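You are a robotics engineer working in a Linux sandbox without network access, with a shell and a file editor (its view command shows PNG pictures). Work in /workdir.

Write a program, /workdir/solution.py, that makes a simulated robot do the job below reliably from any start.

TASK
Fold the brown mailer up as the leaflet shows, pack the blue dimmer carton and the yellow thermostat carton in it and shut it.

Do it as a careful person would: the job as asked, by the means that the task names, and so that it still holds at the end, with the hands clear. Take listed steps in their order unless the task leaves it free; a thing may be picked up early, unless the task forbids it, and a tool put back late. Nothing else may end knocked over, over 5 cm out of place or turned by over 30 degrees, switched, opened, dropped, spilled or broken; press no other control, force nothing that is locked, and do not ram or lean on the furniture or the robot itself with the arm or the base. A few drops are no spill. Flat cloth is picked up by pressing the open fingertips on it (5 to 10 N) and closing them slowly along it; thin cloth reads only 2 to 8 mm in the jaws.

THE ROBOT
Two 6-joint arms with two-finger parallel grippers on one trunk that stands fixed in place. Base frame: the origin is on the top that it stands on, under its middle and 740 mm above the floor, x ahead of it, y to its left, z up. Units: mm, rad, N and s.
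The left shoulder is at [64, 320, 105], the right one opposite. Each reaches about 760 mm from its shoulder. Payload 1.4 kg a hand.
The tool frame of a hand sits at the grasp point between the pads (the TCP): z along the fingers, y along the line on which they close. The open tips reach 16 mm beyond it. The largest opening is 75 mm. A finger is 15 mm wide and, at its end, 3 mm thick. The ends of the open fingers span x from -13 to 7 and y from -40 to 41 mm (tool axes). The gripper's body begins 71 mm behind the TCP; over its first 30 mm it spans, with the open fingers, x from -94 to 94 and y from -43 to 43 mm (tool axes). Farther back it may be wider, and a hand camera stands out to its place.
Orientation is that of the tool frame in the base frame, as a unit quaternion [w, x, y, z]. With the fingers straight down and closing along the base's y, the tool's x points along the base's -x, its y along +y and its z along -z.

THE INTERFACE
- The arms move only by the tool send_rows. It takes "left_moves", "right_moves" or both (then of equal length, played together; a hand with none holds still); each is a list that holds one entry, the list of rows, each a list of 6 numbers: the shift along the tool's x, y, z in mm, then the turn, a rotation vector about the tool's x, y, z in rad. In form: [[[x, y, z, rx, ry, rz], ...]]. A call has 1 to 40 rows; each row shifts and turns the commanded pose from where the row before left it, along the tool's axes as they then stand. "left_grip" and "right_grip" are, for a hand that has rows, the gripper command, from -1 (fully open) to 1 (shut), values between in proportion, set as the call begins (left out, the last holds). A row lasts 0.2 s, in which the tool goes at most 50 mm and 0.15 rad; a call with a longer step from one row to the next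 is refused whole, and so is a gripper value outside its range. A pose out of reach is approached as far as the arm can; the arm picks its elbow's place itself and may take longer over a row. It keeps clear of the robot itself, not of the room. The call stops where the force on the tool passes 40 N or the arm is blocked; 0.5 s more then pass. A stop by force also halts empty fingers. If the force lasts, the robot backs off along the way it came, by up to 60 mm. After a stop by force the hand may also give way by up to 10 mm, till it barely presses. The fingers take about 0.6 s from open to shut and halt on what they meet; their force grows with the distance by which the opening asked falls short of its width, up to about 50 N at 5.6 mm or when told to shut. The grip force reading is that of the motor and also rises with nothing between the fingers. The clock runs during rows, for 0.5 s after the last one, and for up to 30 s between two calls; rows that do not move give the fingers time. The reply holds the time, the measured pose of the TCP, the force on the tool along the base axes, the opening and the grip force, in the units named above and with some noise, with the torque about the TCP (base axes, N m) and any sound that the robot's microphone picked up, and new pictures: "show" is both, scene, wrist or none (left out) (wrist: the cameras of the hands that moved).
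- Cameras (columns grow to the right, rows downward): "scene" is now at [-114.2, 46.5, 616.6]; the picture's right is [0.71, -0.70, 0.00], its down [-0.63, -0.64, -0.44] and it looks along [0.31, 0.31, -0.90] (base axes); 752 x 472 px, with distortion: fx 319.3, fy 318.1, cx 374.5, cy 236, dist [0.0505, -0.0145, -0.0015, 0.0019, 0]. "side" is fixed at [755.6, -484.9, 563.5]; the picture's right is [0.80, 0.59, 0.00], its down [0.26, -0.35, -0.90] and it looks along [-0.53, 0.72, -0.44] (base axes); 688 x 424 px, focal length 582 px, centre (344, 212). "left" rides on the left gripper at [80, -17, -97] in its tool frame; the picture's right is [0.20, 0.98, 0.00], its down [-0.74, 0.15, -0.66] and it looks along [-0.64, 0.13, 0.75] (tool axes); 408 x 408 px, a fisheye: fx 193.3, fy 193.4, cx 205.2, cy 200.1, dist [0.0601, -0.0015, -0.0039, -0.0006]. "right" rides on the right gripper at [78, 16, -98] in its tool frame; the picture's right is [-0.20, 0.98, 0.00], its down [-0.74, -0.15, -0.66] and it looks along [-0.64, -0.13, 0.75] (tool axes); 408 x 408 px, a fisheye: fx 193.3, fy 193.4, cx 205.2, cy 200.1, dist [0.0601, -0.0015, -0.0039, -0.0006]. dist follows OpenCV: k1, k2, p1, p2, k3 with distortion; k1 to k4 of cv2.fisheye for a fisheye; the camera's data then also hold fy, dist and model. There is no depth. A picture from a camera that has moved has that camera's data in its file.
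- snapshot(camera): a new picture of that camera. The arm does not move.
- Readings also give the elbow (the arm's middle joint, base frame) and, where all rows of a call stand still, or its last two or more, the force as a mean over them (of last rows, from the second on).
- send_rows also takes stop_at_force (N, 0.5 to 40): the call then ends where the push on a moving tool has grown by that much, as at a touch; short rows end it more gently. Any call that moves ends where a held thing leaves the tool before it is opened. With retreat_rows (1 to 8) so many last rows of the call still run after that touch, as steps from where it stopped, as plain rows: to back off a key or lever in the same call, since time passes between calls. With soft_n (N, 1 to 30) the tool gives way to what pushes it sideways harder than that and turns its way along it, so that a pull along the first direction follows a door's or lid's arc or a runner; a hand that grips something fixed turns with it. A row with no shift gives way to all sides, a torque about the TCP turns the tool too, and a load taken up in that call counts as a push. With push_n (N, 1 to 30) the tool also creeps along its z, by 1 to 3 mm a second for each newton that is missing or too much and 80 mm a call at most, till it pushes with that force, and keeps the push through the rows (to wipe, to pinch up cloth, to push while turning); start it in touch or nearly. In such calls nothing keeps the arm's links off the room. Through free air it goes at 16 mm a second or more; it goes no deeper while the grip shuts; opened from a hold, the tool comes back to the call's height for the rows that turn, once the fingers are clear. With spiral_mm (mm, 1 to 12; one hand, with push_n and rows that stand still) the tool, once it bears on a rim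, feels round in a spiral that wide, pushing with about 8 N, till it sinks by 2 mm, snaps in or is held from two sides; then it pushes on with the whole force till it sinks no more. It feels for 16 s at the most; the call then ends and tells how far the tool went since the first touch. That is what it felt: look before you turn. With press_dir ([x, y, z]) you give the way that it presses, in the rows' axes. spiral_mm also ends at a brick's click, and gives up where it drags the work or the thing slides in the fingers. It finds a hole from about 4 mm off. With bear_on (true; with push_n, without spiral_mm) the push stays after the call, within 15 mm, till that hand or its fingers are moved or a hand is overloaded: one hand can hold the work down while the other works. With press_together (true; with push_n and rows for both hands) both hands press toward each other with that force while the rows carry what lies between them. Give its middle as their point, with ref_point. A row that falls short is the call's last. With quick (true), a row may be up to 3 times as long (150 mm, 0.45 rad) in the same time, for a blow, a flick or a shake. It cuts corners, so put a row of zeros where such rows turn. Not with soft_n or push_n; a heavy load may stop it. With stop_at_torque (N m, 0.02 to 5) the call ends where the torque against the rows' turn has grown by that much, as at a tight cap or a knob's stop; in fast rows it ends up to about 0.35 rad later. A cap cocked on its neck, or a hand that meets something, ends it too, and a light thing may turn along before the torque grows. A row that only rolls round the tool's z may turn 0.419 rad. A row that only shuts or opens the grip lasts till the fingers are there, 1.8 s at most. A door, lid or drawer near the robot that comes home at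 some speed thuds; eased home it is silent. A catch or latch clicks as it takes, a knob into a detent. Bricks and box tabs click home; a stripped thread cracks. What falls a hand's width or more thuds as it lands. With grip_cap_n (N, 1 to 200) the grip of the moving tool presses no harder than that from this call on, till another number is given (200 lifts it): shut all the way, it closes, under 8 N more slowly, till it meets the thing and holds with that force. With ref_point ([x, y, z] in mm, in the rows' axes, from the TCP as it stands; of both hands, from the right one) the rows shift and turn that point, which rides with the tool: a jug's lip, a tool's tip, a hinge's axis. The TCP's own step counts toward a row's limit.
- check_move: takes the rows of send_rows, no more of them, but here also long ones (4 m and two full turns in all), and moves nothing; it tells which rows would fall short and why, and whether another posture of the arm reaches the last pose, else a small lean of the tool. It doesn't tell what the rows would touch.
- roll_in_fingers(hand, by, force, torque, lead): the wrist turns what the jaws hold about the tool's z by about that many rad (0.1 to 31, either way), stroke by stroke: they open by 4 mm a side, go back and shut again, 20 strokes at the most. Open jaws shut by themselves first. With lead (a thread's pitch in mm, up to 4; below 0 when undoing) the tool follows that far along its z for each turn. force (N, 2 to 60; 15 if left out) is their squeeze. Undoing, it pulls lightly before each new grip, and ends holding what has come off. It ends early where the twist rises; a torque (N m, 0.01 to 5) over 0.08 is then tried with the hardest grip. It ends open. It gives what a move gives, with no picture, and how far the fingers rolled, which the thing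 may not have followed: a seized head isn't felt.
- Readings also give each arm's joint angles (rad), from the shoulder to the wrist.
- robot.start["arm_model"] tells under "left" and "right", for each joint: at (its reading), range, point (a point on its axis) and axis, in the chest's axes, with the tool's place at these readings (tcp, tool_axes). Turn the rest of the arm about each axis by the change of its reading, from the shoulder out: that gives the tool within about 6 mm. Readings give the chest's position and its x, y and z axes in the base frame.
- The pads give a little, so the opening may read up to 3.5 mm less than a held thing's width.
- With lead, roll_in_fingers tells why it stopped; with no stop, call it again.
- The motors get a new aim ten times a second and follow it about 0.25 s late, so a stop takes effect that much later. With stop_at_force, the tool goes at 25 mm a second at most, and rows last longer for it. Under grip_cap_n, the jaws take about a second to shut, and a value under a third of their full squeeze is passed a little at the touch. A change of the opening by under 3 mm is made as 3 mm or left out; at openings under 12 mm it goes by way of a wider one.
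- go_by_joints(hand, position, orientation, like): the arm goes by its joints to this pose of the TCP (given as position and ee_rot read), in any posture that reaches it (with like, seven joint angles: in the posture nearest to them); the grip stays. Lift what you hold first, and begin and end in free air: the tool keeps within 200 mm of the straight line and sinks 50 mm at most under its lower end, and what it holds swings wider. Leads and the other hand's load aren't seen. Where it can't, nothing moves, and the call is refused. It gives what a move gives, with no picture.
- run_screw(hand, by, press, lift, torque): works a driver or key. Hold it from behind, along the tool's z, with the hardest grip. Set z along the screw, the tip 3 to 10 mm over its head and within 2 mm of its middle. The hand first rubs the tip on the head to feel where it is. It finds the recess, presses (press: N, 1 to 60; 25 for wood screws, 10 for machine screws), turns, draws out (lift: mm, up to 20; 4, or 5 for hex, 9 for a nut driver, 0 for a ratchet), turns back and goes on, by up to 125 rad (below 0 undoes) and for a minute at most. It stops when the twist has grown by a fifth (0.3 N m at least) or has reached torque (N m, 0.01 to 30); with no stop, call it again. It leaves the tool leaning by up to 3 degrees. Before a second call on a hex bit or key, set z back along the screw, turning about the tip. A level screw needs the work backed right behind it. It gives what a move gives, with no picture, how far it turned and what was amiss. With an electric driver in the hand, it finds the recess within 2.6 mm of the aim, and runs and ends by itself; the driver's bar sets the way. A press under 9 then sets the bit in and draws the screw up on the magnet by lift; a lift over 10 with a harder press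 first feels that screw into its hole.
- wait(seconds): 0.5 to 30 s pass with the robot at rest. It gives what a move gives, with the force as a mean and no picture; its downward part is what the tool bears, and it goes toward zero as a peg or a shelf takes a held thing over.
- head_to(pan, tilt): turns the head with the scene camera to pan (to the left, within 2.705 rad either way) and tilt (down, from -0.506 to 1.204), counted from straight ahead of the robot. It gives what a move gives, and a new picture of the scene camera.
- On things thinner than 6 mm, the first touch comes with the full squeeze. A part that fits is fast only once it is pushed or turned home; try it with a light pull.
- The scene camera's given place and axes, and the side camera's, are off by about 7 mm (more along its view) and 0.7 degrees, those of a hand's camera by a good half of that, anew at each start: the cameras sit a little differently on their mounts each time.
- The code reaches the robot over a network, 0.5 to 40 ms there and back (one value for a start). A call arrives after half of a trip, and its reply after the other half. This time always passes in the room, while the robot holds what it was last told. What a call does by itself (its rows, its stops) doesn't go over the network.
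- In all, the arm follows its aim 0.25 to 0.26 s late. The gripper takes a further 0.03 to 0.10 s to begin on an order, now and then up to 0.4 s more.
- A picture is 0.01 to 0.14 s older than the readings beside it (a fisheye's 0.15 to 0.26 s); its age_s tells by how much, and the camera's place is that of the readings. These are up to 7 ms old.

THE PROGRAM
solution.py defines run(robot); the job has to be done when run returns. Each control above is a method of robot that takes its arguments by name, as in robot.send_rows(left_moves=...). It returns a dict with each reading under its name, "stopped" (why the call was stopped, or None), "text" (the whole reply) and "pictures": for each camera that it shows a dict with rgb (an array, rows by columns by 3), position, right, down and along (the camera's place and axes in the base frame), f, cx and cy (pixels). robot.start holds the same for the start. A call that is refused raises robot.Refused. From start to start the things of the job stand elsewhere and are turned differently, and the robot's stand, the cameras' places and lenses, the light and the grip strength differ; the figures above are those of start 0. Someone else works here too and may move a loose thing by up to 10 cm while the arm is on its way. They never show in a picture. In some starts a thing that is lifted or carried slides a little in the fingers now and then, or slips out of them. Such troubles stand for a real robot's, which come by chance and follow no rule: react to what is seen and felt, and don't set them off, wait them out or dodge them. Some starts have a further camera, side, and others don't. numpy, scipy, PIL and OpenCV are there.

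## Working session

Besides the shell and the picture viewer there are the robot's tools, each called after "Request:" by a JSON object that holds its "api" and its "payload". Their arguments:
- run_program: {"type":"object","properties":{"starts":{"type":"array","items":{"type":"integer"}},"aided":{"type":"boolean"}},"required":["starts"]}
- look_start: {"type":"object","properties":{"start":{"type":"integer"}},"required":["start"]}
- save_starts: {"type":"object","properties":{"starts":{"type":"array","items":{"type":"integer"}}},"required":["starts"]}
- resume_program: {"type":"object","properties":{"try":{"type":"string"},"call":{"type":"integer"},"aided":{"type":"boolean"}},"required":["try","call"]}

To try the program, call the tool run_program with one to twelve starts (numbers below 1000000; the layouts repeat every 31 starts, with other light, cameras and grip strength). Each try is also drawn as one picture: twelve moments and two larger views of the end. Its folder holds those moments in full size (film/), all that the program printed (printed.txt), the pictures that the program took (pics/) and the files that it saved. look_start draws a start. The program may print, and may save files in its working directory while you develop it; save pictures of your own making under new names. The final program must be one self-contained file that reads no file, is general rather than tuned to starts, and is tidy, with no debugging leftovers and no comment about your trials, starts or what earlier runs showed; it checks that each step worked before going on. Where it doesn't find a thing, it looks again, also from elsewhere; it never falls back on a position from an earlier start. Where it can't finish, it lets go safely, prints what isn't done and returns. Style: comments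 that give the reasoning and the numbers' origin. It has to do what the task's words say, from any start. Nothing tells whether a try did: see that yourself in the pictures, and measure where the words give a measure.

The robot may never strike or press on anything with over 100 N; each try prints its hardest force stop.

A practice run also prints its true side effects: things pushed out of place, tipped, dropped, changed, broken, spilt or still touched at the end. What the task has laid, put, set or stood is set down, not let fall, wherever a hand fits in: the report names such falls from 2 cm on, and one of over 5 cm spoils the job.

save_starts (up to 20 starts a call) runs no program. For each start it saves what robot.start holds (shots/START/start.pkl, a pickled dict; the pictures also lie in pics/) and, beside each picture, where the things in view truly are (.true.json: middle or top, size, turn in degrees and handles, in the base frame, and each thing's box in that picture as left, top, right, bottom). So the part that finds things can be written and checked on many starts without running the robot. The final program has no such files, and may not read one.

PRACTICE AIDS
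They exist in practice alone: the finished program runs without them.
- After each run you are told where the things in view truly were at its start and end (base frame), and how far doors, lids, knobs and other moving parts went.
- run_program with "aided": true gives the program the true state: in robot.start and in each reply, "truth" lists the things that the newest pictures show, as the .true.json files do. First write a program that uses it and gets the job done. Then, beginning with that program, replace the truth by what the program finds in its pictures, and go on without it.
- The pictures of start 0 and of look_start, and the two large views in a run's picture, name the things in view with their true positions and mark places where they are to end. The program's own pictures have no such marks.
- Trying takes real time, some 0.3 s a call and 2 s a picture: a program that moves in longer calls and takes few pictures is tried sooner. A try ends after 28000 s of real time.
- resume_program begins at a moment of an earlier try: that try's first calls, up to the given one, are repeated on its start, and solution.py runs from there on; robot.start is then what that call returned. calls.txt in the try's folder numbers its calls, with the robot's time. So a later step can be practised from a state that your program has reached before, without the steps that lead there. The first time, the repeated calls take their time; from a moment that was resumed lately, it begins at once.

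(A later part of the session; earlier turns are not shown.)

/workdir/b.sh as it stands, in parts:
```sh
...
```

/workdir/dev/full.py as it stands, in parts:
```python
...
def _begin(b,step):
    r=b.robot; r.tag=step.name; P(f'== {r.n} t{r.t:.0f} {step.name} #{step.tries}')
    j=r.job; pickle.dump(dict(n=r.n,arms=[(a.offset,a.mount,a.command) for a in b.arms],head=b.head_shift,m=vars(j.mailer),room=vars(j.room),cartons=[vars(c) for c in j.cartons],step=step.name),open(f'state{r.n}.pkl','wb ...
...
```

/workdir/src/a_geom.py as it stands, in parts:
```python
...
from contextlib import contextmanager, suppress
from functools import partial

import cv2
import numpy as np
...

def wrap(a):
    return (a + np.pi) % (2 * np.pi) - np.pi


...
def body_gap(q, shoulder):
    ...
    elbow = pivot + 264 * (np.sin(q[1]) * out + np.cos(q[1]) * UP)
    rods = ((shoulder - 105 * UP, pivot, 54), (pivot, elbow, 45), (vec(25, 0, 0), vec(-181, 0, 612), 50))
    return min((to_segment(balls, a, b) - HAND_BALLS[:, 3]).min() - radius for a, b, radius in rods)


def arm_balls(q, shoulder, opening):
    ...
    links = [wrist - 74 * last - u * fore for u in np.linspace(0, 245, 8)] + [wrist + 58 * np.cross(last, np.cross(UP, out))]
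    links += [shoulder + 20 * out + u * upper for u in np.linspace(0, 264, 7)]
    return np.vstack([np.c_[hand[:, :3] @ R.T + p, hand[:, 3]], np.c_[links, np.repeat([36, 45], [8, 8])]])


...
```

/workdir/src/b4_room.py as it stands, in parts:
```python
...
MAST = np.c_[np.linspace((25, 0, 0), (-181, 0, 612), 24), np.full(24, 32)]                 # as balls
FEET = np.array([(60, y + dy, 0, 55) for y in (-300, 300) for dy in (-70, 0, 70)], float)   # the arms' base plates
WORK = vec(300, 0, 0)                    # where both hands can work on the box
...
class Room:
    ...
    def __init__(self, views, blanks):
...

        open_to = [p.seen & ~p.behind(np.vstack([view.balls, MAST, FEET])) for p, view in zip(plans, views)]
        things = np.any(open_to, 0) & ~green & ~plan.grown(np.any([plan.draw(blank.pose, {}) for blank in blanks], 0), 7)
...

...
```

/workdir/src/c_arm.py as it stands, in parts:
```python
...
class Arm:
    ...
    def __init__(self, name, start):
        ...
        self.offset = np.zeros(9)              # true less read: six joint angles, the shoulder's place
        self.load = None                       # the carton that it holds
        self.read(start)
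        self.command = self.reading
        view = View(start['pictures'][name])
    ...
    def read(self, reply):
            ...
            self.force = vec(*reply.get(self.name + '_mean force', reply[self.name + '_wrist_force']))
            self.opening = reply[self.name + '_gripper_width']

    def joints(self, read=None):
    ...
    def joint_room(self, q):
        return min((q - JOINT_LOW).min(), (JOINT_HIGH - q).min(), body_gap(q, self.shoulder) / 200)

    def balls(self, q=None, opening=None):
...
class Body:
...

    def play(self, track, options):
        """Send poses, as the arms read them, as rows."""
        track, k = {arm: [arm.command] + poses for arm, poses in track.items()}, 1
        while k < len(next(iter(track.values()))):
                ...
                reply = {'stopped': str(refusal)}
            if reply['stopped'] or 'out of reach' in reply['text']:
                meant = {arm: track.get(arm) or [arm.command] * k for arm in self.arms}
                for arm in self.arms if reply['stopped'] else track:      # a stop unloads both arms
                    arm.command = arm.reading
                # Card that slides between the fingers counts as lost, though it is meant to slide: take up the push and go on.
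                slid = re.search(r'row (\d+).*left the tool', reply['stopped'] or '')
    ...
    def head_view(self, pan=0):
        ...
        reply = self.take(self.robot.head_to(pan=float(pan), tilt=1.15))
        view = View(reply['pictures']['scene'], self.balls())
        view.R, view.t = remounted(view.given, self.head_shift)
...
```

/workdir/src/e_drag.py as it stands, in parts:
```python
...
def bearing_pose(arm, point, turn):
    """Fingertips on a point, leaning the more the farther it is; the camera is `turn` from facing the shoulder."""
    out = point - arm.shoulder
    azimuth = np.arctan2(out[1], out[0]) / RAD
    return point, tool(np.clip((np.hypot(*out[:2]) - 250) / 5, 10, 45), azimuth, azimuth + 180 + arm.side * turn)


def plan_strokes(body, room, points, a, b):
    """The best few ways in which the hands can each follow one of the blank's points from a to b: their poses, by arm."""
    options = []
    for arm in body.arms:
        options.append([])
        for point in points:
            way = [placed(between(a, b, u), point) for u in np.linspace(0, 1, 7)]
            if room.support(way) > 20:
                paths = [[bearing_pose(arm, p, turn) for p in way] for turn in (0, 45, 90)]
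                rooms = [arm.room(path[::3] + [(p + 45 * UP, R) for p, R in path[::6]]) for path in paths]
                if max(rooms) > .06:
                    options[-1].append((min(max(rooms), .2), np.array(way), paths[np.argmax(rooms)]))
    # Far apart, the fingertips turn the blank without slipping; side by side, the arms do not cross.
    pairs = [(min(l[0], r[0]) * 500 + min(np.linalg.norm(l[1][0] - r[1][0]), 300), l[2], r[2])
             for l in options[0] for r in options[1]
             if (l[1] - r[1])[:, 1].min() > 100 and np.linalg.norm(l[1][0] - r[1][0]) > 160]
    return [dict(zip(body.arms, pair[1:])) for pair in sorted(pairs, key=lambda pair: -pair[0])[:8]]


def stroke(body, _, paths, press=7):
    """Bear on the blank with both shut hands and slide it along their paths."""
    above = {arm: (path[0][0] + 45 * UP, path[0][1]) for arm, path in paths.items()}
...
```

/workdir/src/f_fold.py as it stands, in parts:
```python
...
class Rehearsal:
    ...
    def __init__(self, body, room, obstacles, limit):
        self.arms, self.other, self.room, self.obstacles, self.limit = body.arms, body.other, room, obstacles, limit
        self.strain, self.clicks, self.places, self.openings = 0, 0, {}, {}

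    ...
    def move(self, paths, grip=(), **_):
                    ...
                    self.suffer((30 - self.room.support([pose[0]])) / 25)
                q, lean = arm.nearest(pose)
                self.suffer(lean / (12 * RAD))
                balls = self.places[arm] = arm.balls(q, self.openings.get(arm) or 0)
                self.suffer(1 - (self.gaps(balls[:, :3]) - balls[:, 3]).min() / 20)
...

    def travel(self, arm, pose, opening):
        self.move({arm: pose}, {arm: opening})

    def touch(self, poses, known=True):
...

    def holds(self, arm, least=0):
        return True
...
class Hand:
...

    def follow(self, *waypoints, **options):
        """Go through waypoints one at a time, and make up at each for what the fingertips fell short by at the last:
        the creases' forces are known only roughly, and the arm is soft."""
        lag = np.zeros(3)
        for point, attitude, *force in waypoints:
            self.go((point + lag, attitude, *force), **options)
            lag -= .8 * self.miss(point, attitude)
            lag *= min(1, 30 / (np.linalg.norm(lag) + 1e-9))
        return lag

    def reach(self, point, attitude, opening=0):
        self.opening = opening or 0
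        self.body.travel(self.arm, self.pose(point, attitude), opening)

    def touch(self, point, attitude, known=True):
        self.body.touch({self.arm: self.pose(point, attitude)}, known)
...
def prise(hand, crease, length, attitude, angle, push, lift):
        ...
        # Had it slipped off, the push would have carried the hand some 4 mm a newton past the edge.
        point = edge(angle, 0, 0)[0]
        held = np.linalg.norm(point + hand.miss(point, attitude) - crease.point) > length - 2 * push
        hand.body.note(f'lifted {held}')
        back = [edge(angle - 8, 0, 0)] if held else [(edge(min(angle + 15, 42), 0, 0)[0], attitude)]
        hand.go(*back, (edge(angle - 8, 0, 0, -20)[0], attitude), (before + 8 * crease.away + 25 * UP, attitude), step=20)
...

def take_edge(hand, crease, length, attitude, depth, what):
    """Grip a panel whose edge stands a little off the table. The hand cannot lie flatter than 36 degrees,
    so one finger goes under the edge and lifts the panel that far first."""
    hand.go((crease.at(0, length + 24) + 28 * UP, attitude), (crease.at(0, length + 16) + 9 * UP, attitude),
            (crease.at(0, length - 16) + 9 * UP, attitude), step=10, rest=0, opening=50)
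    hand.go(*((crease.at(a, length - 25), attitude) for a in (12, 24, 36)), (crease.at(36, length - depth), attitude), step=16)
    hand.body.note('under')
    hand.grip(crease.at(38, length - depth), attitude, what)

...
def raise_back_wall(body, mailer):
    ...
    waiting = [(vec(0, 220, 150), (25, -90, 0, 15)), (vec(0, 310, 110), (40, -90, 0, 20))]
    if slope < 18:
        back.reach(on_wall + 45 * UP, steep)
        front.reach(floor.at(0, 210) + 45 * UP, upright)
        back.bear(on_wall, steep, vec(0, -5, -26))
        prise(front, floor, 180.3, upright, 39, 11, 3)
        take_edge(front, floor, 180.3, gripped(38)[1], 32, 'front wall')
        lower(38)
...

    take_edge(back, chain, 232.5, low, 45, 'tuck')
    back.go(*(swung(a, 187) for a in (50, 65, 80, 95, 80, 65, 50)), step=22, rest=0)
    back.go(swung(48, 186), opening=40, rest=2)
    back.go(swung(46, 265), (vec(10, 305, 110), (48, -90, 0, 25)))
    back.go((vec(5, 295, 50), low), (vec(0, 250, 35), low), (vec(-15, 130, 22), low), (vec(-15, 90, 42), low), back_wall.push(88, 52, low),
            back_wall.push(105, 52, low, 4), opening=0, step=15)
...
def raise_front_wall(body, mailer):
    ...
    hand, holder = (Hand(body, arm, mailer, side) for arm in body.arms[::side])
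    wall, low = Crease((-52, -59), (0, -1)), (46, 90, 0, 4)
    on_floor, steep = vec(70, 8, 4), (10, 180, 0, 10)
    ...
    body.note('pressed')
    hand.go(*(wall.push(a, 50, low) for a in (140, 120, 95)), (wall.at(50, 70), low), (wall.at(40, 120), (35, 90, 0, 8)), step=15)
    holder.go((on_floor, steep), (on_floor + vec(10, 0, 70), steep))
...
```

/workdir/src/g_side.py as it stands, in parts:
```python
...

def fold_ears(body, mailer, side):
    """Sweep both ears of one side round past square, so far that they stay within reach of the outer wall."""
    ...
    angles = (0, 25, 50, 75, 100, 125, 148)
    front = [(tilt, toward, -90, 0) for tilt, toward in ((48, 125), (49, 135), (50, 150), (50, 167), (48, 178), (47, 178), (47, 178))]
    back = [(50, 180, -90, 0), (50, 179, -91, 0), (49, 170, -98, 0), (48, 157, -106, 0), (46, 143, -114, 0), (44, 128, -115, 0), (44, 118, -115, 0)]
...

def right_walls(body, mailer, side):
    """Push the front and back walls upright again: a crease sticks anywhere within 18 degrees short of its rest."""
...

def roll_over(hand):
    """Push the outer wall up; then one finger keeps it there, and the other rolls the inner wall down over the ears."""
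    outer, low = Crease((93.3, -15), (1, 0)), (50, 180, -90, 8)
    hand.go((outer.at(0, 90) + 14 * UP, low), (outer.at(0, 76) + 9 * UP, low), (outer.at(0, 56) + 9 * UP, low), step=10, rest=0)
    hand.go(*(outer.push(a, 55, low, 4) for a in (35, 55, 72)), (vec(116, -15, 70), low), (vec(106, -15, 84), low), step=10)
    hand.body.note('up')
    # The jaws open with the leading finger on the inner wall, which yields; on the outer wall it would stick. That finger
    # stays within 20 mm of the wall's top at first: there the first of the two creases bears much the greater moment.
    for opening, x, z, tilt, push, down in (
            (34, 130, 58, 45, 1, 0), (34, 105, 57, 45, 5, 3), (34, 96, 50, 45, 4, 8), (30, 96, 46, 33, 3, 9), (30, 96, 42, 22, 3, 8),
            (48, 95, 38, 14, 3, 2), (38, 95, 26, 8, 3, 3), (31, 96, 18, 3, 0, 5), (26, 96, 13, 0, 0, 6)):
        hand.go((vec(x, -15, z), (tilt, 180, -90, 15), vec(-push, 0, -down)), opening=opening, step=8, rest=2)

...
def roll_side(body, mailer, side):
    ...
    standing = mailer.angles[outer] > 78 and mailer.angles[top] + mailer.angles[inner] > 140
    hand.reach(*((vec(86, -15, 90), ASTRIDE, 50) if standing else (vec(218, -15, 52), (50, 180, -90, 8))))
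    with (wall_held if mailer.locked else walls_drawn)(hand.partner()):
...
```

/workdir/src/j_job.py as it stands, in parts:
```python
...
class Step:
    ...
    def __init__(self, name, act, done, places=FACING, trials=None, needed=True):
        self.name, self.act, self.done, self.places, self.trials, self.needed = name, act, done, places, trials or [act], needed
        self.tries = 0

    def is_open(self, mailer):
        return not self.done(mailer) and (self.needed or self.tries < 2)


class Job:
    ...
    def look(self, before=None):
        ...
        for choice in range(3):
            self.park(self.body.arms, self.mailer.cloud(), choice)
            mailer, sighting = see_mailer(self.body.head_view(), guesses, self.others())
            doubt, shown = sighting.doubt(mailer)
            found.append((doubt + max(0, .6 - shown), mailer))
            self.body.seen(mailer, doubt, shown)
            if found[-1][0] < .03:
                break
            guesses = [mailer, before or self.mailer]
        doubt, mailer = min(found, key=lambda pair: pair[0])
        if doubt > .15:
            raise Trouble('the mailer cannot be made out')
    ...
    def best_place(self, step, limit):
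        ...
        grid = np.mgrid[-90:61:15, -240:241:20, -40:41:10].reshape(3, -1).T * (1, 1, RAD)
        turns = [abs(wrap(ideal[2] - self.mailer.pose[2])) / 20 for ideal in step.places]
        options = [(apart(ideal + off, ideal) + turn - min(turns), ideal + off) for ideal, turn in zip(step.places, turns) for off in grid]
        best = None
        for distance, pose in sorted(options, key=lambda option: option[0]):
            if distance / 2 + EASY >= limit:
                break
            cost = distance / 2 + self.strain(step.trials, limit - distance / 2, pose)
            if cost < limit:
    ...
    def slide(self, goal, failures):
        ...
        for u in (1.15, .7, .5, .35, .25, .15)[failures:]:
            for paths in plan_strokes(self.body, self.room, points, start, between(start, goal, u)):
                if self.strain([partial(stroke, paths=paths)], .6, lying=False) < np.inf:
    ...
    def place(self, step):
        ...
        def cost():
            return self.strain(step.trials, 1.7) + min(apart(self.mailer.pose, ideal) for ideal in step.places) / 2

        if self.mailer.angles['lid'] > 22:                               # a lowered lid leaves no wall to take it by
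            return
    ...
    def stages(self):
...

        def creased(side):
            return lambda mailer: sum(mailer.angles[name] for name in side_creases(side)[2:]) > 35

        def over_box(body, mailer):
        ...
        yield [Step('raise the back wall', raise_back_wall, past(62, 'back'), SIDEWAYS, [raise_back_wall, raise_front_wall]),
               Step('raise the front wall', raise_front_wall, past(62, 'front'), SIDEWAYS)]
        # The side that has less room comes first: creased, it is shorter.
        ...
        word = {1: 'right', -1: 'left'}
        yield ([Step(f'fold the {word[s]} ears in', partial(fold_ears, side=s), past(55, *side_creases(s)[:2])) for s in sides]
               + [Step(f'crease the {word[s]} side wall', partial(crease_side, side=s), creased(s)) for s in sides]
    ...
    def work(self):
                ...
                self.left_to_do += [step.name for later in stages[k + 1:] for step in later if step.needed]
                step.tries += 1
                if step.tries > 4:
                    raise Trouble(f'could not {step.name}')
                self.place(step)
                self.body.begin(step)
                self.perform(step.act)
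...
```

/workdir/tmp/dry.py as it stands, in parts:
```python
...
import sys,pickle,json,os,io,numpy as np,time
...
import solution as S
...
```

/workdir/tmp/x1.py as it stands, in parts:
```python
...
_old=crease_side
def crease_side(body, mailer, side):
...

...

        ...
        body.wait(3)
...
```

```bash
cd /workdir; cp -r src tmp/src_084; cat tmp/ed.py; sed -n '/^class View/,/^def remounted/p' src/a_geom.py | head -40; cat > tmp/e1.py <<'E'
import sys; sys.path.insert(0,'/workdir/tmp'); from ed import *
# geometry
sub('a_geom','''def wrap(a):''','''def to_quat(R):
    turn = rotvec(R)
    angle = np.linalg.norm(turn)
    return np.r_[np.cos(angle / 2), turn / 2 * np.sinc(angle / 2 / np.pi)]


def wrap(a):''')
sub('a_geom','(shoulder - 105 * UP, pivot, 54)','(shoulder - 105 * UP, pivot, 62)')
sub('a_geom','''    links += [shoulder + 20 * out + u * upper for u in np.linspace(0, 264, 7)]
    return np.vstack([np.c_[hand[:, :3] @ R.T + p, hand[:, 3]], np.c_[links, np.repeat([36, 45], [8, 8])]])''',
'''    links += [shoulder + 20 * out + u * upper for u in np.linspace(0, 264, 7)]
    links.append(links[-1] - 45 * fore)                                # the forearm's housing stands out behind the elbow
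    return np.vstack([np.c_[hand[:, :3] @ R.T + p, hand[:, 3]], np.c_[links, np.repeat([36, 45], [8, 9])]])''')
# arms
sub('c_arm','''        self.load = None                       # the carton that it holds
''','''        self.load = None                       # the carton that it holds
        self.astray = False                    # whether its command is only roughly known
''')
sub('c_arm','''            self.opening = reply[self.name + '_gripper_width']
''','''            self.opening, self.posture = reply[self.name + '_gripper_width'], reply[self.name + '_joint angles']
''')
sub('c_arm','''        return min((q - JOINT_LOW).min(), (JOINT_HIGH - q).min(), body_gap(q, self.shoulder) / 200)
''','''        out = 20 + np.sin(np.cumsum(q[1:4])) @ (264, 252, 74)           # right over the shoulder, the wrist would swing the arm round
        return min((q - JOINT_LOW).min(), (JOINT_HIGH - q).min(), body_gap(q, self.shoulder) / 200, (out - 60) / 200)
''')
sub('c_arm','''    def play(self, track, options):
        """Send poses, as the arms read them, as rows."""
''','''    def anchor(self, arm):
        """Rows count on from the commanded pose, which a stop leaves up to 20 mm and 6 degrees from the one that is read.
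        Only go_by_joints sets it outright."""
        with suppress(self.robot.Refused):
            reply = self.robot.go_by_joints(hand=arm.name, position=arm.command[0].tolist(),
                                            orientation=to_quat(arm.command[1]).tolist(), like=list(arm.posture))
            arm.astray = bool(self.take(reply)['stopped'])

    def play(self, track, options):
        """Send poses, as the arms read them, as rows."""
        for arm in track:
            if arm.astray:
                self.anchor(arm)
''')
sub('c_arm','''                    arm.command = arm.reading
''','''                    arm.command, arm.astray = arm.reading, True
''')
sub('c_arm',"view = View(reply['pictures']['scene'], self.balls())","view = View(reply['pictures']['scene'], np.vstack([self.balls(), MAST, FEET]))")
sub('b4_room',"~p.behind(np.vstack([view.balls, MAST, FEET]))","~p.behind(view.balls)")
sub('b4_room',"FEET = np.array([(60, y + dy, 0, 55) for y in (-300, 300) for dy in (-70, 0, 70)], float)   # the arms' base plates",
 "FEET = vec((25, 0, 0, 48), *((60, y + dy, 0, 55) for y in (-300, 300) for dy in (-70, 0, 70)))   # the mast's and the arms' plates")
# sliding
sub('e_drag','''    """Fingertips on a point, leaning the more the farther it is; the camera is `turn` from facing the shoulder."""''',
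'''    """Fingertips on a point; the camera is `turn` from facing the shoulder. Fingers that lean the way they are pushed dig in
    like a vaulter's pole, so they lean only as far as reach demands: beyond 400 mm the arm is soft enough to give way."""''')
sub('e_drag',"np.clip((np.hypot(*out[:2]) - 250) / 5, 10, 45)","np.clip((np.hypot(*out[:2]) - 380) / 5, -turn / 9, 45)")
sub('e_drag',"            if room.support(way) > 20:","            if room.support(way) > 20 and np.linalg.norm((way - arm.shoulder)[:, :2], axis=1).min() > 185:")
# folding
between('f_fold','''    def follow(self, *waypoints, **options):''','''    def reach(self''','''    def follow(self, *waypoints, **options):
        """Go through waypoints one at a time, and make up at each for what the fingertips fell short by at the last:
        the creases' forces are known only roughly, and the arm is soft. One that is missed by far is tried once more."""
        lag = np.zeros(3)
        for point, attitude, *force in waypoints:
            for _ in range(2):
                self.go((point + lag, attitude, *force), **options)
                miss = self.miss(point, attitude)
                lag -= .8 * miss
                lag *= min(1, 30 / (np.linalg.norm(lag) + 1e-9))
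                if np.linalg.norm(miss) < 9:
                    break
        return lag

''')
between('f_fold','''        point = edge(angle, 0, 0)[0]
''','''        back = [edge(angle - 8''','''        point, _, force = edge(angle, push, lift)
        ray = point + hand.miss(point, attitude) - crease.point
        held, short = np.linalg.norm(ray) > length - 2 * push, angle * RAD - np.arctan2(ray[2], ray @ crease.away)
        if held and short > 4 * RAD:
            hand.go((point + crease.ray(angle + 90) * min(1.2 * short * length, 22), attitude, force), step=10)
''')
between('f_fold','''def take_edge(''','''    hand.go(*((crease.at(a, length - 25)''','''def take_edge(hand, crease, length, attitude, depth, what):
    """Grip a panel whose edge stands off the table. The wide jaws come down round the edge, which may stand up to 30 degrees
    high. The hand cannot lie flatter than 36 degrees, so one finger then goes under the edge and lifts the panel that far."""
    hand.opening = 72
    hand.go((crease.at(0, length + 17) + 60 * UP, attitude), rest=0)
    hand.go((crease.at(0, length + 14) + 50 * UP, attitude), (crease.at(0, length + 16) + 9 * UP, attitude), step=12, rest=0, opening=72)
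    hand.go((crease.at(0, length - 16) + 9 * UP, attitude), step=10, rest=0, opening=50)
''')
sub('f_fold',"    if slope < 18:\n","    if tilt < 28 and mailer.angles['front'] < 20:\n")
sub('f_fold',"        prise(front, floor, 180.3, upright, 39, 11, 3)\n","        if tilt < 10:\n            prise(front, floor, 180.3, upright, 39, 11, 3)\n")
sub('f_fold','''    take_edge(back, chain, 232.5, low, 45, 'tuck')
    back.go(*(swung(a, 187) for a in (50, 65, 80, 95, 80, 65, 50)), step=22, rest=0)
    back.go(swung(48, 186), opening=40, rest=2)
    back.go(swung(46, 265), (vec(10, 305, 110), (48, -90, 0, 25)))
''','''    if mailer.angles['back'] < 30:
        take_edge(back, chain, 232.5, low, 45, 'tuck')
        back.go(*(swung(a, 187) for a in (50, 65, 80, 95, 80, 65, 50)), step=22, rest=0)
        back.go(swung(48, 186), opening=40, rest=2)
        back.go(swung(46, 265), (vec(10, 305, 110), (48, -90, 0, 25)))
''')
between('f_fold','''    wall, low = Crease((-52, -59), (0, -1)), (46, 90, 0, 4)''','''    hand.go(*(wall.push(a, 50, low) for a in (140, 120, 95))''','''    wall, low = Crease((-50, -59), (0, -1)), (46, 90, 0, 4)
    on_floor, steep = vec(54, 6, 4), (16, 180, 0, 12)
    hand.reach(wall.at(0, 95) + 35 * UP, low)
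    holder.reach(on_floor + vec(10, 0, 70), steep)
    holder.bear(on_floor, steep, vec(0, -3, -25))
    body.note('held')
    hand.go((wall.at(0, 76) + 11 * UP, low), (wall.at(0, 51) + 11 * UP, low), step=10, rest=0)
    # The push is led downward, which keeps the mailer from turning away, and near the edge, which leaves it room to.
    hand.follow(*(wall.push(a, radius, low, force, down) for a, radius, force, down in (
        (40, 52, 3, 0), (60, 53, 5, 1), (80, 54, 5, 2), (100, 54, 5, 2), (120, 55, 5, 2), (137, 55, 6, 1))), step=8)
    hand.go(wall.push(146, 55, (41, 90, 0, 4), 15, 2), wall.push(150, 55, (41, 90, 0, 4), 24, 2), step=8, rest=SET)
    body.note('pressed')
''')
# side walls
between('g_side','''def crease_side(''','''def roll_over(''','''def crease_side(body, mailer, side):
    """Break the first of the two creases at the top of a side wall. Its spring, and that of the second crease if that is
    left unbroken, is what later drives the tabs into their slots. So the inner wall is gripped right up to it, and bent up."""
    outer, inner, upright = Crease((93.3, -12), (1, 0)), Crease((161, -12), (1, 0)), (4, 180, -90, 3)

    def gripped(lift, angle, beyond=0):
        return outer.at(lift, 63) + outer.ray(angle) * beyond, (90 - angle, 180, -90, 8)

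    hand, low = hand_at(body, mailer, side), gripped(0, 38)[1]
    hand.reach(inner.at(0, 85) + 45 * UP, upright)
    with floor_held(hand.partner()):
        prise(hand, inner, 62, upright, 52, 11, 3)
        hand.go(*((inner.at(0, radius) + z * UP, low) for radius, z in ((86, 28), (78, 9), (46, 9))), step=10, rest=0, opening=50)
        hand.go((inner.at(12, 37), low), *((outer.at(lift, radius), low) for lift, radius in ((14, 92), (24, 75), (32, 68))), step=14)
        hand.go(gripped(36, 38), opening=20, step=10)
        hand.grip(*gripped(38, 38), 'inner wall')
        hand.go(gripped(38, 65), gripped(30, 95), gripped(5, 116), step=10, rest=SET)
        body.note('twisted')
        hand.go(gripped(25, 85), step=12, rest=0)
        hand.go(gripped(25, 80, 20), opening=35, rest=2)
        hand.go(gripped(25, 75, 85))
        if body.variant(side):
            slant = (45, 180, -90, 8)
            hand.go((vec(215, -12, 85), slant), (vec(195, -12, 52), slant), opening=0, rest=0)
            hand.go(*((vec(x, -12, z), slant, vec(-push, 0, -down)) for x, z, push, down in ((160, 44, 2, 0), (140, 36, 2, 3), (128, 28, 1, 4))),
                    step=8, rest=20)
            body.note('pushed over')
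            hand.go((vec(145, -12, 45), slant), (vec(200, -12, 65), slant), step=15)
    mailer.angles.update(zip(side_creases(side)[2:], (15, 45, 25)))


''')
between('g_side','''def roll_over(''','''def latch(''','''def roll_over(hand):
    """The upper finger pushes the side wall up by the foot of the inner wall; the lower one then keeps it upright, and
    the upper one rolls the inner wall down over the ears."""
    slant = (45, 180, -90, 12)
    hand.go((vec(202, -15, 12), slant), (vec(184, -15, 9), slant), step=12, rest=0)
    hand.go(*((vec(x, -15, z), slant, vec(-push, 0, 0)) for x, z, push in ((166, 30, 1), (146, 41, 2), (125, 45, 3), (104, 48, 3), (96, 46, 4))), step=10)
    hand.body.note('up')
    for opening, x, z, tilt, push, down in ((46, 96, 44, 30, 3, 5), (48, 95, 38, 14, 3, 4), (38, 95, 26, 8, 3, 3), (31, 96, 18, 3, 0, 5), (26, 96, 13, 0, 0, 6)):
        hand.go((vec(x, -15, z), (tilt, 180, -90, 15), vec(-push, 0, -down)), opening=opening, step=8, rest=2)


''')
sub('g_side',"else (vec(218, -15, 52), (50, 180, -90, 8))))","else (vec(222, -15, 35), (45, 180, -90, 12), 40)))")
# the job
sub('j_job','''        self.tries = 0

    def is_open''','''        self.tried_at = []

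    def is_open''')
sub('j_job','''(self.needed or self.tries < 2)
''','''(self.needed or len(self.tried_at) < 2)

    def dislike(self, pose):
        """How far a pose is from the ideal; a place where the step has failed more than once counts as farther."""
        failures = sum(np.exp(-(apart(pose, tried) / .25) ** 2) for tried in self.tried_at)
        return min(apart(pose, ideal) for ideal in self.places) / 2 + .4 * max(failures - 1, 0)
''')
sub('j_job','''        options = [(apart(ideal + off, ideal) + turn - min(turns), ideal + off) for ideal, turn in zip(step.places, turns) for off in grid]
''','''        options = [(step.dislike(ideal + off) + turn - min(turns), ideal + off) for ideal, turn in zip(step.places, turns) for off in grid]
''')
sub('j_job',"self.mailer.pose[2])) / 20 for ideal","self.mailer.pose[2])) / 40 for ideal")
sub('j_job','''            if distance / 2 + EASY >= limit:
                break
            cost = distance / 2 + self.strain(step.trials, limit - distance / 2, pose)''','''            if distance + EASY >= limit:
                break
            cost = distance + self.strain(step.trials, limit - distance, pose)''')
sub('j_job',"+ min(apart(self.mailer.pose, ideal) for ideal in step.places) / 2\n\n        if self.mailer.angles['lid']","+ step.dislike(self.mailer.pose)\n\n        if self.mailer.angles['lid']")
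sub('j_job','''                step.tries += 1
                if step.tries > 4:
                    raise Trouble(f'could not {step.name}')
                self.place(step)
''','''                if len(step.tried_at) == 5:
                    raise Trouble(f'could not {step.name}')
                self.place(step)
                step.tried_at.append(self.mailer.pose)
''')
sub('j_job','''            self.park(self.body.arms, self.mailer.cloud(), choice)
            mailer, sighting = see_mailer(self.body.head_view(), guesses, self.others())
''','''            try:
                self.park(self.body.arms, self.mailer.cloud(), choice)
            except Trouble as trouble:
                self.recover(trouble)
            view = self.body.head_view()
            if before or any(self.mailer.angles.values()):
                mailer, sighting = see_mailer(view, guesses, self.others())
            else:                                                        # nothing has been folded yet
                mailer, sighting = follow_mailer(view, find_blank([view]) or self.mailer, self.others())
''')
sub('j_job',"for name in side_creases(side)[2:]) > 35\n","for name in side_creases(side)[2:]) > 45\n")
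sub('j_job','''        def creased(side):''','''        def ears_in(side):
            *ears, outer = side_creases(side)[:3]                        # a raised outer wall hides them
            return lambda mailer: past(55, *ears)(mailer) or past(30, outer)(mailer)

        def creased(side):''')
sub('j_job',"partial(fold_ears, side=s), past(55, *side_creases(s)[:2]))","partial(fold_ears, side=s), ears_in(s))")
sub('j_job','''past(62, 'front'), SIDEWAYS)]''','''past(62, 'front'), SIDEWAYS),
               Step('press the front wall home', raise_front_wall, past(78, 'front'), SIDEWAYS, needed=False)]''')
E
python3 tmp/e1.py; sed -i 's/#{step.tries}/#{len(step.tried_at)}/' dev/full.py; cat >> dev/full.py <<'E'
Rehearsal.variant=lambda b,s:True
def _variant(b,side):
    v=(side>0)^(int(abs(b.robot.start['right_position'][2])*10)%2==0); P('   variant','AB'[v]); return v
Body.variant=_variant
E
./b.sh; grep -n "tries" -r src dev/*.py tmp/dry.py tmp/res.py | head; sed -n 1,200p tmp/dry.py | grep -n "go_by\|def \|class " 
```

```text
def sub(f,a,b,n=1):
    f='/workdir/src/'+f; s=open(f).read(); assert a in s,(f,a); open(f,'w').write(s.replace(a,b,n))
def between(f,a,b,new):
    f='/workdir/src/'+f; s=open(f).read(); i=s.index(a); j=s.index(b,i) if b else len(s); open(f,'w').write(s[:i]+new+s[j:])
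class View:
    """A picture with its lens, the best known place of its camera, and balls round the arms as they then stood."""

    def __init__(self, picture, balls=()):
        self.balls = balls
        self.fisheye = picture.get('model') == 'fisheye'
        self.dist = picture.get('dist', [0] * 5)
        self.focal = vec(picture['f'], picture.get('fy', picture['f']))
        self.centre = vec(picture['cx'], picture['cy'])
        u, _, v = np.linalg.svd(np.array([picture[k] for k in ('right', 'down', 'along')]).T)
        self.R, self.t = self.given = u @ v, np.array(picture['position'], float)
        self.smooth = balanced(cv2.GaussianBlur(picture['rgb'].astype(np.float32), (0, 0), .7))

    def project(self, points, shift=None):
        """Pixels of points; far outside the picture for those that the lens cannot see."""
        R, t = (self.R, self.t) if shift is None else self.shifted(shift)
        c, d = (np.asarray(points, float) - t) @ R, self.dist
        if self.fisheye:
            r = np.hypot(c[..., 0], c[..., 1]) + 1e-9
            angle = np.arctan2(r, c[..., 2])
            a2 = angle * angle
            k = angle * (1 + a2 * (d[0] + a2 * (d[1] + a2 * (d[2] + a2 * d[3])))) / r
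            x, y, seen = c[..., 0] * k, c[..., 1] * k, angle < 1.3
        else:
            z = np.maximum(c[..., 2], 1e-3)
            x, y = c[..., 0] / z, c[..., 1] / z
            r2 = x * x + y * y
            k, seen = 1 + r2 * (d[0] + r2 * (d[1] + r2 * d[4])), r2 < 2.6
            x, y = (x * k + 2 * d[2] * x * y + d[3] * (r2 + 2 * x * x),
                    y * k + d[2] * (r2 + 2 * y * y) + 2 * d[3] * x * y)
        return np.where(seen[..., None], np.stack([x, y], -1) * self.focal + self.centre, -1e4)

    def shifted(self, shift):
        """The camera's pose after a small move: three mm, then three turns as mm at 200 mm."""
        return rot(shift[3:] / 200) @ self.R, self.t + shift[:3]

    def move(self, shift):
        self.R, self.t = self.shifted(shift)

    def jacobian(self, points, normals):
src/j_job.py:23:        self.tries = 0
src/j_job.py:26:        return not self.done(mailer) and (self.needed or self.tries < 2)
src/j_job.py:362:                step.tries += 1
src/j_job.py:363:                if step.tries > 4:
6:class Fake:
7:    class Refused(Exception): pass
8:    def __init__(s,st):
11:    def send_rows(s,**k):
22:    def __getattr__(s,n): return lambda **k:dict(s.cur)
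23:class Sg:
24:    def doubt(s,m): return 0,1
26:def enter(s,pose,view,shots):
33:def stroke(b,m,paths):
38:def carry(b,m,**k):
44:def head_view(b,pan=0):
49:def suffer(s,x):
57:    def planned(b,step,cost,goal,least):
65:def one(st):
67:    def find(c,view,area,room,m):Traceback (most recent call last):
  File "/workdir/tmp/e1.py", line 3, in <module>
    sub('a_geom','''def wrap(a):''','''def to_quat(R):
    ~~~^^^^^^^^^^^^^^^^^^^^^^^^^^^^^^^^^^^^^^^^^^^^^^^
        turn = rotvec(R)
        ^^^^^^^^^^^^^^^^
    ...<3 lines>...
    
    
    def wrap(a):''')
    ^^^^^^^^^^^^^^^^
  File "/workdir/tmp/ed.py", line 2, in sub
    f='/workdir/src/'+f; s=open(f).read(); assert a in s,(f,a); open(f,'w').write(s.replace(a,b,n))
                           ~~~~^^^
FileNotFoundError: [Errno 2] No such file or directory: '/workdir/src/a_geom'
```

```bash
cd /workdir; sed -i "s|f='/workdir/src/'+f;|f='/workdir/src/'+f.removesuffix('.py')+'.py';|" tmp/ed.py; python3 tmp/e1.py && ./b.sh; cat tmp/dry.py | sed -n 44,90p; export OMP_NUM_THREADS=1 OPENBLAS_NUM_THREADS=1; (W=1 python3 tmp/dry.py 8 3 | grep -v "ideal\|^The mailer" | uniq -c | cut -c5-150 > tmp/d1.txt &  W=1 python3 tmp/dry.py 0 15 | grep -v "ideal\|^The mailer" | uniq -c | cut -c5-150 > tmp/d2.txt; wait); cat tmp/d1.txt tmp/d2.txt
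```

```text
def head_view(b,pan=0):
    if not hasattr(b,'v0'): b.v0=_View(b.robot.start['pictures']['scene'],b.balls())
    return b.v0
S.Body.head_view=head_view; S.Body.hand_view=lambda b,a:None
_suf=S.Rehearsal.suffer
def suffer(s,x):
    if x>s.strain:
        f=sys._getframe(1); l=f.f_locals; g=f.f_back
        while g.f_code.co_name in('go','reach','travel','touch','follow','bear','grip','together'): g=g.f_back
        S.WHY=(round(float(x),2),f.f_code.co_name,open(S.__file__).read().split('\n')[f.f_lineno-1].strip()[12:34] if os.environ.get('W') else '',l['arm'].name if 'arm' in l else '',g.f_code.co_name,g.f_lineno,str(l['pose'][0].round()) if 'pose' in l else '')
    _suf(s,x)
if os.environ.get('W'):
    S.Rehearsal.suffer=suffer; _pl=S.Body.planned
    def planned(b,step,cost,goal,least):
        c=b.robot.job.strain(step.trials,9,goal); _pl(b,step,cost,goal,least)
        if c>.3: S.P('      why',S.WHY)
        if goal is not None:
            c=b.robot.job.strain(step.trials,9,step.places[0])
            if c>.3: S.P('      ideal',S.WHY)
    S.Body.planned=planned
_mar=S.cv2.minAreaRect
def one(st):
    F=Fake(st); S._OUT=io.StringIO(); S.pickle=type('p',(),{'dump':staticmethod(lambda *a:None)}); S.open=lambda *a:None
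    def find(c,view,area,room,m):
        if c.pose is None: t=F.T[c.name]; c.pose=S.vec(*t['centre'][:2],(t['yaw']+90)*S.RAD); c.foot=8
        return True
    S.Carton.find=find
    S.cv2.minAreaRect=(lambda p:_mar(np.vstack([p,np.float32([[200,p[:,1].max()-1280]])]))) if F.start['head pan, tilt'][0]>.3 and st not in(2,22,15) else _mar
    S.run(F); return f'######## {st}\n'+S._OUT.getvalue()
if __name__=='__main__':
    from multiprocessing import Pool
    with Pool(2) as p:
        for t in p.imap(one,[int(a) for a in sys.argv[1:]]):
            L=[l for l in t.split('\n') if l and (os.environ.get('V') or not (l.startswith('==') and l.endswith('#1')) and not ('plan' in l and '->' not in l and float(l.split('here ')[1].split()[0])<.5))]
            print('\n'.join(L),flush=True)
  1 ######## 8
  1 wall 01:47:44
  1    plan raise the back wall: here inf -> [285.  15. -16.] 0.30 cpu2
  1    stroke from [216. 145.  95.]
  1    stroke from [253.  83.  51.]
  1    stroke from [268.  50.  24.]
  2       why (0.36, 'lay', '.75 - np.linalg.norm(c', '', 'strain', 2048, '')
  1    plan fold the left ears in: here inf -> [310.   0. -90.] 0.34 cpu6
  1    carry to [310.   0. -90.] left -1 45
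  1    plan fold the right ears in: here 0.70 -> [325.   0. -90.] 0.38 cpu8
  1    carry to [325.   0. -90.] left -1 45
  1    variant B
  1    variant A
  1    plan pack the blue dimmer carton: here 0.90 -> [295.   0. -90.] 0.30 cpu11
  1    carry to [295.   0. -90.] left -1 45
  1    plan fold the wings and the tuck: here 0.50 cpu13
  1       why (0.5, 'move', '1 - (self.gaps(balls[:', 'right', 'fold_wings', 1801, '[ 292. -126.  140.]')
  1       why (0.34, 'move', '1 - (self.gaps(balls[:', 'right', 'tuck_in', 1863, '[239. -43. 121.]')
  1 ## The mailer is folded, packed and shut.
  1 calls 359 t 834.1000000000006 cpu 15 01:48:14
  1 ######## 3
  1 wall 01:47:44
  1    plan raise the back wall: here inf -> [315. -35. 186.] 0.47 cpu4
  1    stroke from [196. -88. 121.]
  1    stroke from [ 252. -143.  121.]
  1    stroke from [289. -78. 157.]
  1    plan fold the left ears in: here inf -> [310. -80. -90.] 0.50 cpu9
  1    carry to [310. -80. 270.] right 1 45
  1    plan fold the right ears in: here inf -> [ 325.    0. -110.] 0.54 cpu10
  1    carry to [325.  -0. 250.] left -1 45
  1    plan crease the left side wall: here 1.51 -> [340. -80. -90.] 0.53 cpu12
  1    carry to [340. -80. 270.] left -1 45
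  1    variant A
  1    plan crease the right side wall: here 0.53 -> [295.   0. -90.] 0.30 cpu13
  1    carry to [295.   0. 270.] left -1 45
  1    variant B
  1    plan roll the left side wall over: here 1.10 -> [ 310.  -20. -100.] 0.45 cpu14
  1    carry to [310. -20. 260.] left -1 45
  1    plan roll the right side wall over: here 1.13 -> [295.   0. -90.] 0.30 cpu15
  1    carry to [295.   0. 270.] left -1 45
  1 ## The mailer is folded, packed and shut.
  1 calls 380 t 884.8000000000003 cpu 19 01:48:21
  1 ######## 0
  1 wall 01:47:44
  1    plan raise the back wall: here inf -> [255.  55. -16.] 0.59 cpu3
  1       why (0.47, 'move', 'lean / (12 * RAD))', 'left', 'take_edge', 1411, '[324. 333.  90.]')
  1    stroke from [185. 162.  80.]
  1    stroke from [215. 143.  66.]
  1    stroke from [263. 112.  43.]
  1    stroke from [287.  98.  31.]
  1    stroke from [278.  84.  18.]
  1    stroke from [265.  66.  -1.]
  1    plan raise the back wall: here 0.65 cpu9
  1       why (0.52, 'lay', '2.2 - self.gaps(cloud)', '', 'strain', 2048, '')
  1    plan raise the front wall: here 0.65 -> [285.  35. -16.] 0.35 cpu10
  3 ## the hands cannot slide the blank
  1    plan fold the left ears in: here inf -> [280. -20. -90.] 0.38 cpu12
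  1       why (0.32, 'lay', '(45 - self.room.suppor', '', 'strain', 2048, '')
  1    carry to [280. -20. -90.] left -1 45
  1    plan fold the right ears in: here inf -> [280.  40. -80.] 0.54 cpu14
  1       why (0.35, 'lay', '(45 - self.room.suppor', '', 'strain', 2048, '')
  1    carry to [280.  40. -80.] left -1 45
  1    plan crease the left side wall: here inf -> [280.   0. -90.] 0.37 cpu15
  1       why (0.33, 'lay', '(45 - self.room.suppor', '', 'strain', 2048, '')
  1    carry to [280.   0. -90.] left -1 45
  1    variant A
  1       why (0.33, 'lay', '(45 - self.room.suppor', '', 'strain', 2048, '')
  1    variant B
  1       why (0.42, 'move', 'lean / (12 * RAD))', 'left', 'roll_side', 1687, '[265. 208.  49.]')
  1       why (0.42, 'move', 'lean / (12 * RAD))', 'right', 'roll_side', 1687, '[ 265. -208.   49.]')
  1    plan pack the blue dimmer carton: here 1.49 -> [235. -20. -90.] 0.47 cpu19
  1       why (0.31, 'lay', '(45 - self.room.suppor', '', 'strain', 2048, '')
  1    carry to [235. -20. -90.] left -1 45
  1       why (0.31, 'lay', '(45 - self.room.suppor', '', 'strain', 2048, '')
  1    plan fold the wings and the tuck: here inf -> [250.  20. -80.] 0.97 cpu26
  1       why (0.77, 'move', '1 - (self.gaps(balls[:', 'right', 'tuck_in', 1863, '[202. -32. 121.]')
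  1    carry to [250.  20. -80.] left -1 45
  1 ## the left hand cannot reach [234. 169. 135.]
  1    plan fold the wings and the tuck: here 0.97 cpu30
  1       why (0.77, 'move', '1 - (self.gaps(balls[:', 'right', 'tuck_in', 1863, '[202. -32. 121.]')
  1 == 362 t805 fold the wings and the tuck #2
  1 ## the left hand cannot reach [234. 169. 135.]
  1    plan fold the wings and the tuck: here 1.37 -> [265. -20. -80.] 1.22 cpu37
  1       why (1.05, 'lay', '(45 - self.room.suppor', '', 'strain', 2048, '')
  1    carry to [265. -20. -80.] left -1 45
  1 == 392 t880 fold the wings and the tuck #3
  1    plan lower the lid: here 1.22 -> [220.  40. -90.] 0.51 cpu39
  1    carry to [220.  40. -90.] left -1 45
  1 ## The mailer is folded, packed and shut.
  1 calls 453 t 1042.0999999999997 cpu 41 01:48:43
  1 ######## 15
  1 wall 01:47:44
  1    plan raise the back wall: here inf -> [ 240. -115.  186.] 1.76 cpu17
  1       why (1.37, 'move', 'lean / (12 * RAD))', 'right', 'raise_back_wall', 1481, '[ 254. -343.  206.]')
  4 ## the hands cannot slide the blank
  1 ## there is no room to raise the back wall
  1 ## Not done: find the mailer
  1 calls 10 t 30.000000000000007 cpu 23 01:48:24
  1 Not done: find the mailer
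```

```bash
cd /workdir; export OMP_NUM_THREADS=1 OPENBLAS_NUM_THREADS=1; python3 tmp/q.py 15 <<'E'
a=job.mailer.pose; goal=S.vec(240,-115,186*S.RAD); print(a*[1,1,1/S.RAD], job.room.outline.round())
way=job.way_to(goal); print([w*[1,1,1/S.RAD] for w in way])
for u in (1.15,.7,.5,.35,.25,.15):
    ps=S.plan_strokes(job.body,job.room,S.PRESS_POINTS,a,S.between(a,way[0],u)); print(u,len(ps))
    for paths in ps[:2]:
        c=job.strain([S.partial(S.stroke,paths=paths)],9,lying=False); print('  ',[p[0][0] for p in paths.values()],S.WHY)
E
python3 tmp/q.py 8 <<'E'
job.mailer.angles.update({'front':88,'back':88,'front ear+':-35,'front ear-':-35,'back ear+':-35,'back ear-':-35})
for s in (1,-1): test([S.partial(S.fold_ears,side=s)],(295,0,-90),(280,0,-90),(310,0,-90))
E
```

```text
wall 01:49:00
[ 174. -174.   59.] [[-450. -251.]
 [ -73. -628.]
 [ 699.  144.]
 [ 321.  522.]]
[array([ 240., -115.,  186.])]
1.15 0
0.7 0
0.5 2
   [array([298., -21.,   4.]), array([ 255., -222.,    4.])] (1.89, 'move', '(5 - gap_between(*self', 'right', 'stroke', 1224, '[ 297. -176.   -5.]')
   [array([298., -21.,   4.]), array([ 217., -199.,    4.])] (3.29, 'move', '(5 - gap_between(*self', 'right', 'stroke', 1224, '[ 265. -141.   -5.]')
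0.35 8
   [array([298., -21.,   4.]), array([ 255., -222.,    4.])] (2.02, 'move', '(5 - gap_between(*self', 'right', 'stroke', 1224, '[ 293. -183.   -5.]')
   [array([298., -21.,   4.]), array([ 217., -199.,    4.])] (3.26, 'move', '(5 - gap_between(*self', 'right', 'stroke', 1224, '[ 266. -140.   -5.]')
0.25 8
   [array([250.,   8.,   4.]), array([ 255., -222.,    4.])] (0.8, 'move', '(5 - gap_between(*self', 'left', 'stroke', 1217, '[250.   8.  49.]')
   [array([250.,   8.,   4.]), array([ 217., -199.,    4.])] (2.76, 'move', '(5 - gap_between(*self', 'right', 'stroke', 1224, '[ 242. -174.   -3.]')
0.15 8
   [array([250.,   8.,   4.]), array([ 255., -222.,    4.])] (0.8, 'move', '(5 - gap_between(*self', 'left', 'stroke', 1217, '[250.   8.  49.]')
   [array([250.,   8.,   4.]), array([ 217., -199.,    4.])] (2.77, 'move', '(5 - gap_between(*self', 'right', 'stroke', 1224, '[ 246. -170.   -3.]')
wall 01:49:03
(295, 0, -90) (2.4, 'move', '1 - (self.gaps(balls[:', 'right', 'fold_ears', 1597, '[ 239. -133.   46.]') (array([-107., -452.,  289.]), array([-121., -451.,  280.]))
(280, 0, -90) (2.99, 'move', '1 - (self.gaps(balls[:', 'right', 'fold_ears', 1594, '[ 172. -113.   35.]') (array([   9., -449.,  235.]), array([  11., -449.,  240.]))
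(310, 0, -90) (3.05, 'move', '1 - (self.gaps(balls[:', 'right', 'fold_ears', 1594, '[ 181. -143.   35.]') (array([ -34., -453.,  198.]), array([ -33., -450.,  200.]))
(295, 0, -90) (0.41, 'move', 'lean / (12 * RAD))', 'left', 'fold_ears', 1589, '[255. 175.  65.]') 
(280, 0, -90) (0.62, 'move', 'lean / (12 * RAD))', 'left', 'fold_ears', 1589, '[240. 175.  65.]') 
(310, 0, -90) (0.62, 'move', 'lean / (12 * RAD))', 'left', 'fold_ears', 1589, '[240. 175.  65.]') 
```

```bash
cd /workdir; cat > tmp/e2.py <<'E'
import sys; sys.path.insert(0,'/workdir/tmp'); from ed import *
sub('a_geom','(shoulder - 105 * UP, pivot, 62)','(shoulder - 105 * UP, pivot, 58)')
sub('a_geom','from functools import partial\n','from functools import partial\nfrom itertools import islice\n')
between('e_drag','def plan_strokes(','def stroke(','''def plan_strokes(body, room, points, a, b):
    """Ways in which the hands can each follow one of the blank's points from a to b, the best first: their poses, by arm."""
    options = {arm: [] for arm in body.arms}
    for point in points:
        way = np.array([placed(between(a, b, u), point) for u in np.linspace(0, 1, 7)])
        for arm in body.arms:
            if room.support(way) > 20 and np.linalg.norm((way - arm.shoulder)[:, :2], axis=1).min() > 185:
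                for turn in (-45, 0, 45, 90):
                    path = [bearing_pose(arm, p, turn) for p in way]
                    ease = arm.room(path[::3] + [(p + 45 * UP, R) for p, R in path[::6]])
                    if ease > .06:
                        options[arm].append((min(ease, .2), way, path, [arm.balls(arm.solve(pose)[0], 0) for pose in path[::2]]))
    # Far apart, the fingertips turn the blank without slipping; side by side, the arms do not cross.
    pairs = [(min(l[0], r[0]) * 500 + min(np.linalg.norm(l[1][0] - r[1][0]), 300), l, r)
             for l in options[body.left] for r in options[body.right] if (l[1] - r[1])[:, 1].min() > 40]
    for _, l, r in sorted(pairs, key=lambda pair: -pair[0]):
        if np.linalg.norm(l[1][0] - r[1][0]) > 130 and all(gap_between(*balls) > 15 for balls in zip(l[3], r[3])):
            yield {body.left: l[2], body.right: r[2]}


''')
sub('j_job',"for paths in plan_strokes(self.body, self.room, points, start, between(start, goal, u)):","for paths in islice(plan_strokes(self.body, self.room, points, start, between(start, goal, u)), 30):")
between('c_arm',"""            if reply['stopped'] or 'out of reach' in reply['text']:""","""    def holds(self""","""            if reply['stopped']:
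                meant = {arm: track.get(arm) or [arm.command] * k for arm in self.arms}
                for arm in self.arms:                                     # a stop unloads both arms
                    arm.command, arm.astray = arm.reading, True
                # Card that slides between the fingers counts as lost, though it is meant to slide: take up the push and go on.
                slid = re.search(r'row (\\d+).*left the tool', reply['stopped'])
                if not slid or any(arm.load for arm in self.arms):
                    raise Trouble(reply['stopped'])
                row = min(first + int(slid[1]) - 1, k - 1)
                return self.play({arm: [part_way(arm.reading, poses[row], u) for u in (.3, .6, .85)] + poses[row:]
                                  for arm, poses in meant.items()}, options)
            if 'out of reach' in reply['text']:                           # a row that only grazes a limit is left out
                short = re.search(r'row (\\d+): .*short by ([\\d.]+) mm', reply['text'])
                row = first + int(short[1]) - 1 if short else k
                for arm, poses in track.items():
                    arm.command, arm.astray = poses[row - 1] if short else arm.reading, True
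                if not short or float(short[2]) > 15:
                    raise Trouble('a hand fell short of its way')
                return self.play({arm: poses[row + 2:] for arm, poses in track.items()}, options)

""")
sub('f_fold','''        self.strain, self.clicks, self.places, self.openings = 0, 0, {}, {}''','''        self.strain, self.clicks, self.poses, self.places, self.openings = 0, 0, {}, {}, {}''')
sub('f_fold','''                q, lean = arm.nearest(pose)
                self.suffer(lean / (12 * RAD))
''','''                last, self.poses[arm] = self.poses.get(arm, pose), pose
                if np.linalg.norm(pose[0] - last[0]) > 70:
                    self.suffer(arm.nearest(part_way(last, pose, .5))[1] / (12 * RAD))
                q, lean = arm.nearest(pose)
                self.suffer(lean / (12 * RAD))
''')
sub('f_fold','''    def travel(self, arm, pose, opening):
        self.move(''','''    def travel(self, arm, pose, opening):
        self.poses[arm] = pose
        self.move(''')
E
python3 tmp/e2.py && ./b.sh; export OMP_NUM_THREADS=1 OPENBLAS_NUM_THREADS=1; python3 tmp/q.py 8 <<'E'
job.mailer.angles.update({'front':88,'back':88,'front ear+':-35,'front ear-':-35,'back ear+':-35,'back ear-':-35})
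src=open('/workdir/src/g_side.py').read(); src=src[src.index('def fold_ears'):src.index('def right_walls')]
for cam in (-90,-105,-120,-75):
    exec(src.replace("front = [(tilt, toward, -90, 0)",f"front = [(tilt, toward, {cam}, 0)"),vars(S)); print(cam)
    for p in ((295,0,-90),(280,0,-90),(265,0,-90),(310,0,-90)):
        S.WHY=None; job.strain([S.partial(S.fold_ears,side=-1)],9,S.vec(p[0],p[1],p[2]*S.RAD)); print('  ',p,S.WHY[0],S.WHY[2:])
E
```

```text
wall 01:50:10
-90
   (295, 0, -90) 0.21 ('lean / (12 * RAD))', 'left', 'fold_ears', 13, '[255. 175.  65.]')
   (280, 0, -90) 0.44 ('lean / (12 * RAD))', 'left', 'fold_ears', 13, '[240. 175.  65.]')
   (265, 0, -90) 0.88 ('1 - (self.gaps(balls[:', 'left', 'fold_ears', 18, '[215. 178.  50.]')Traceback (most recent call last):
  File "/workdir/tmp/q.py", line 15, in <module>
    exec(sys.stdin.read())
    ~~~~^^^^^^^^^^^^^^^^^^
  File "<string>", line 6, in <module>
TypeError: 'NoneType' object is not subscriptable
```

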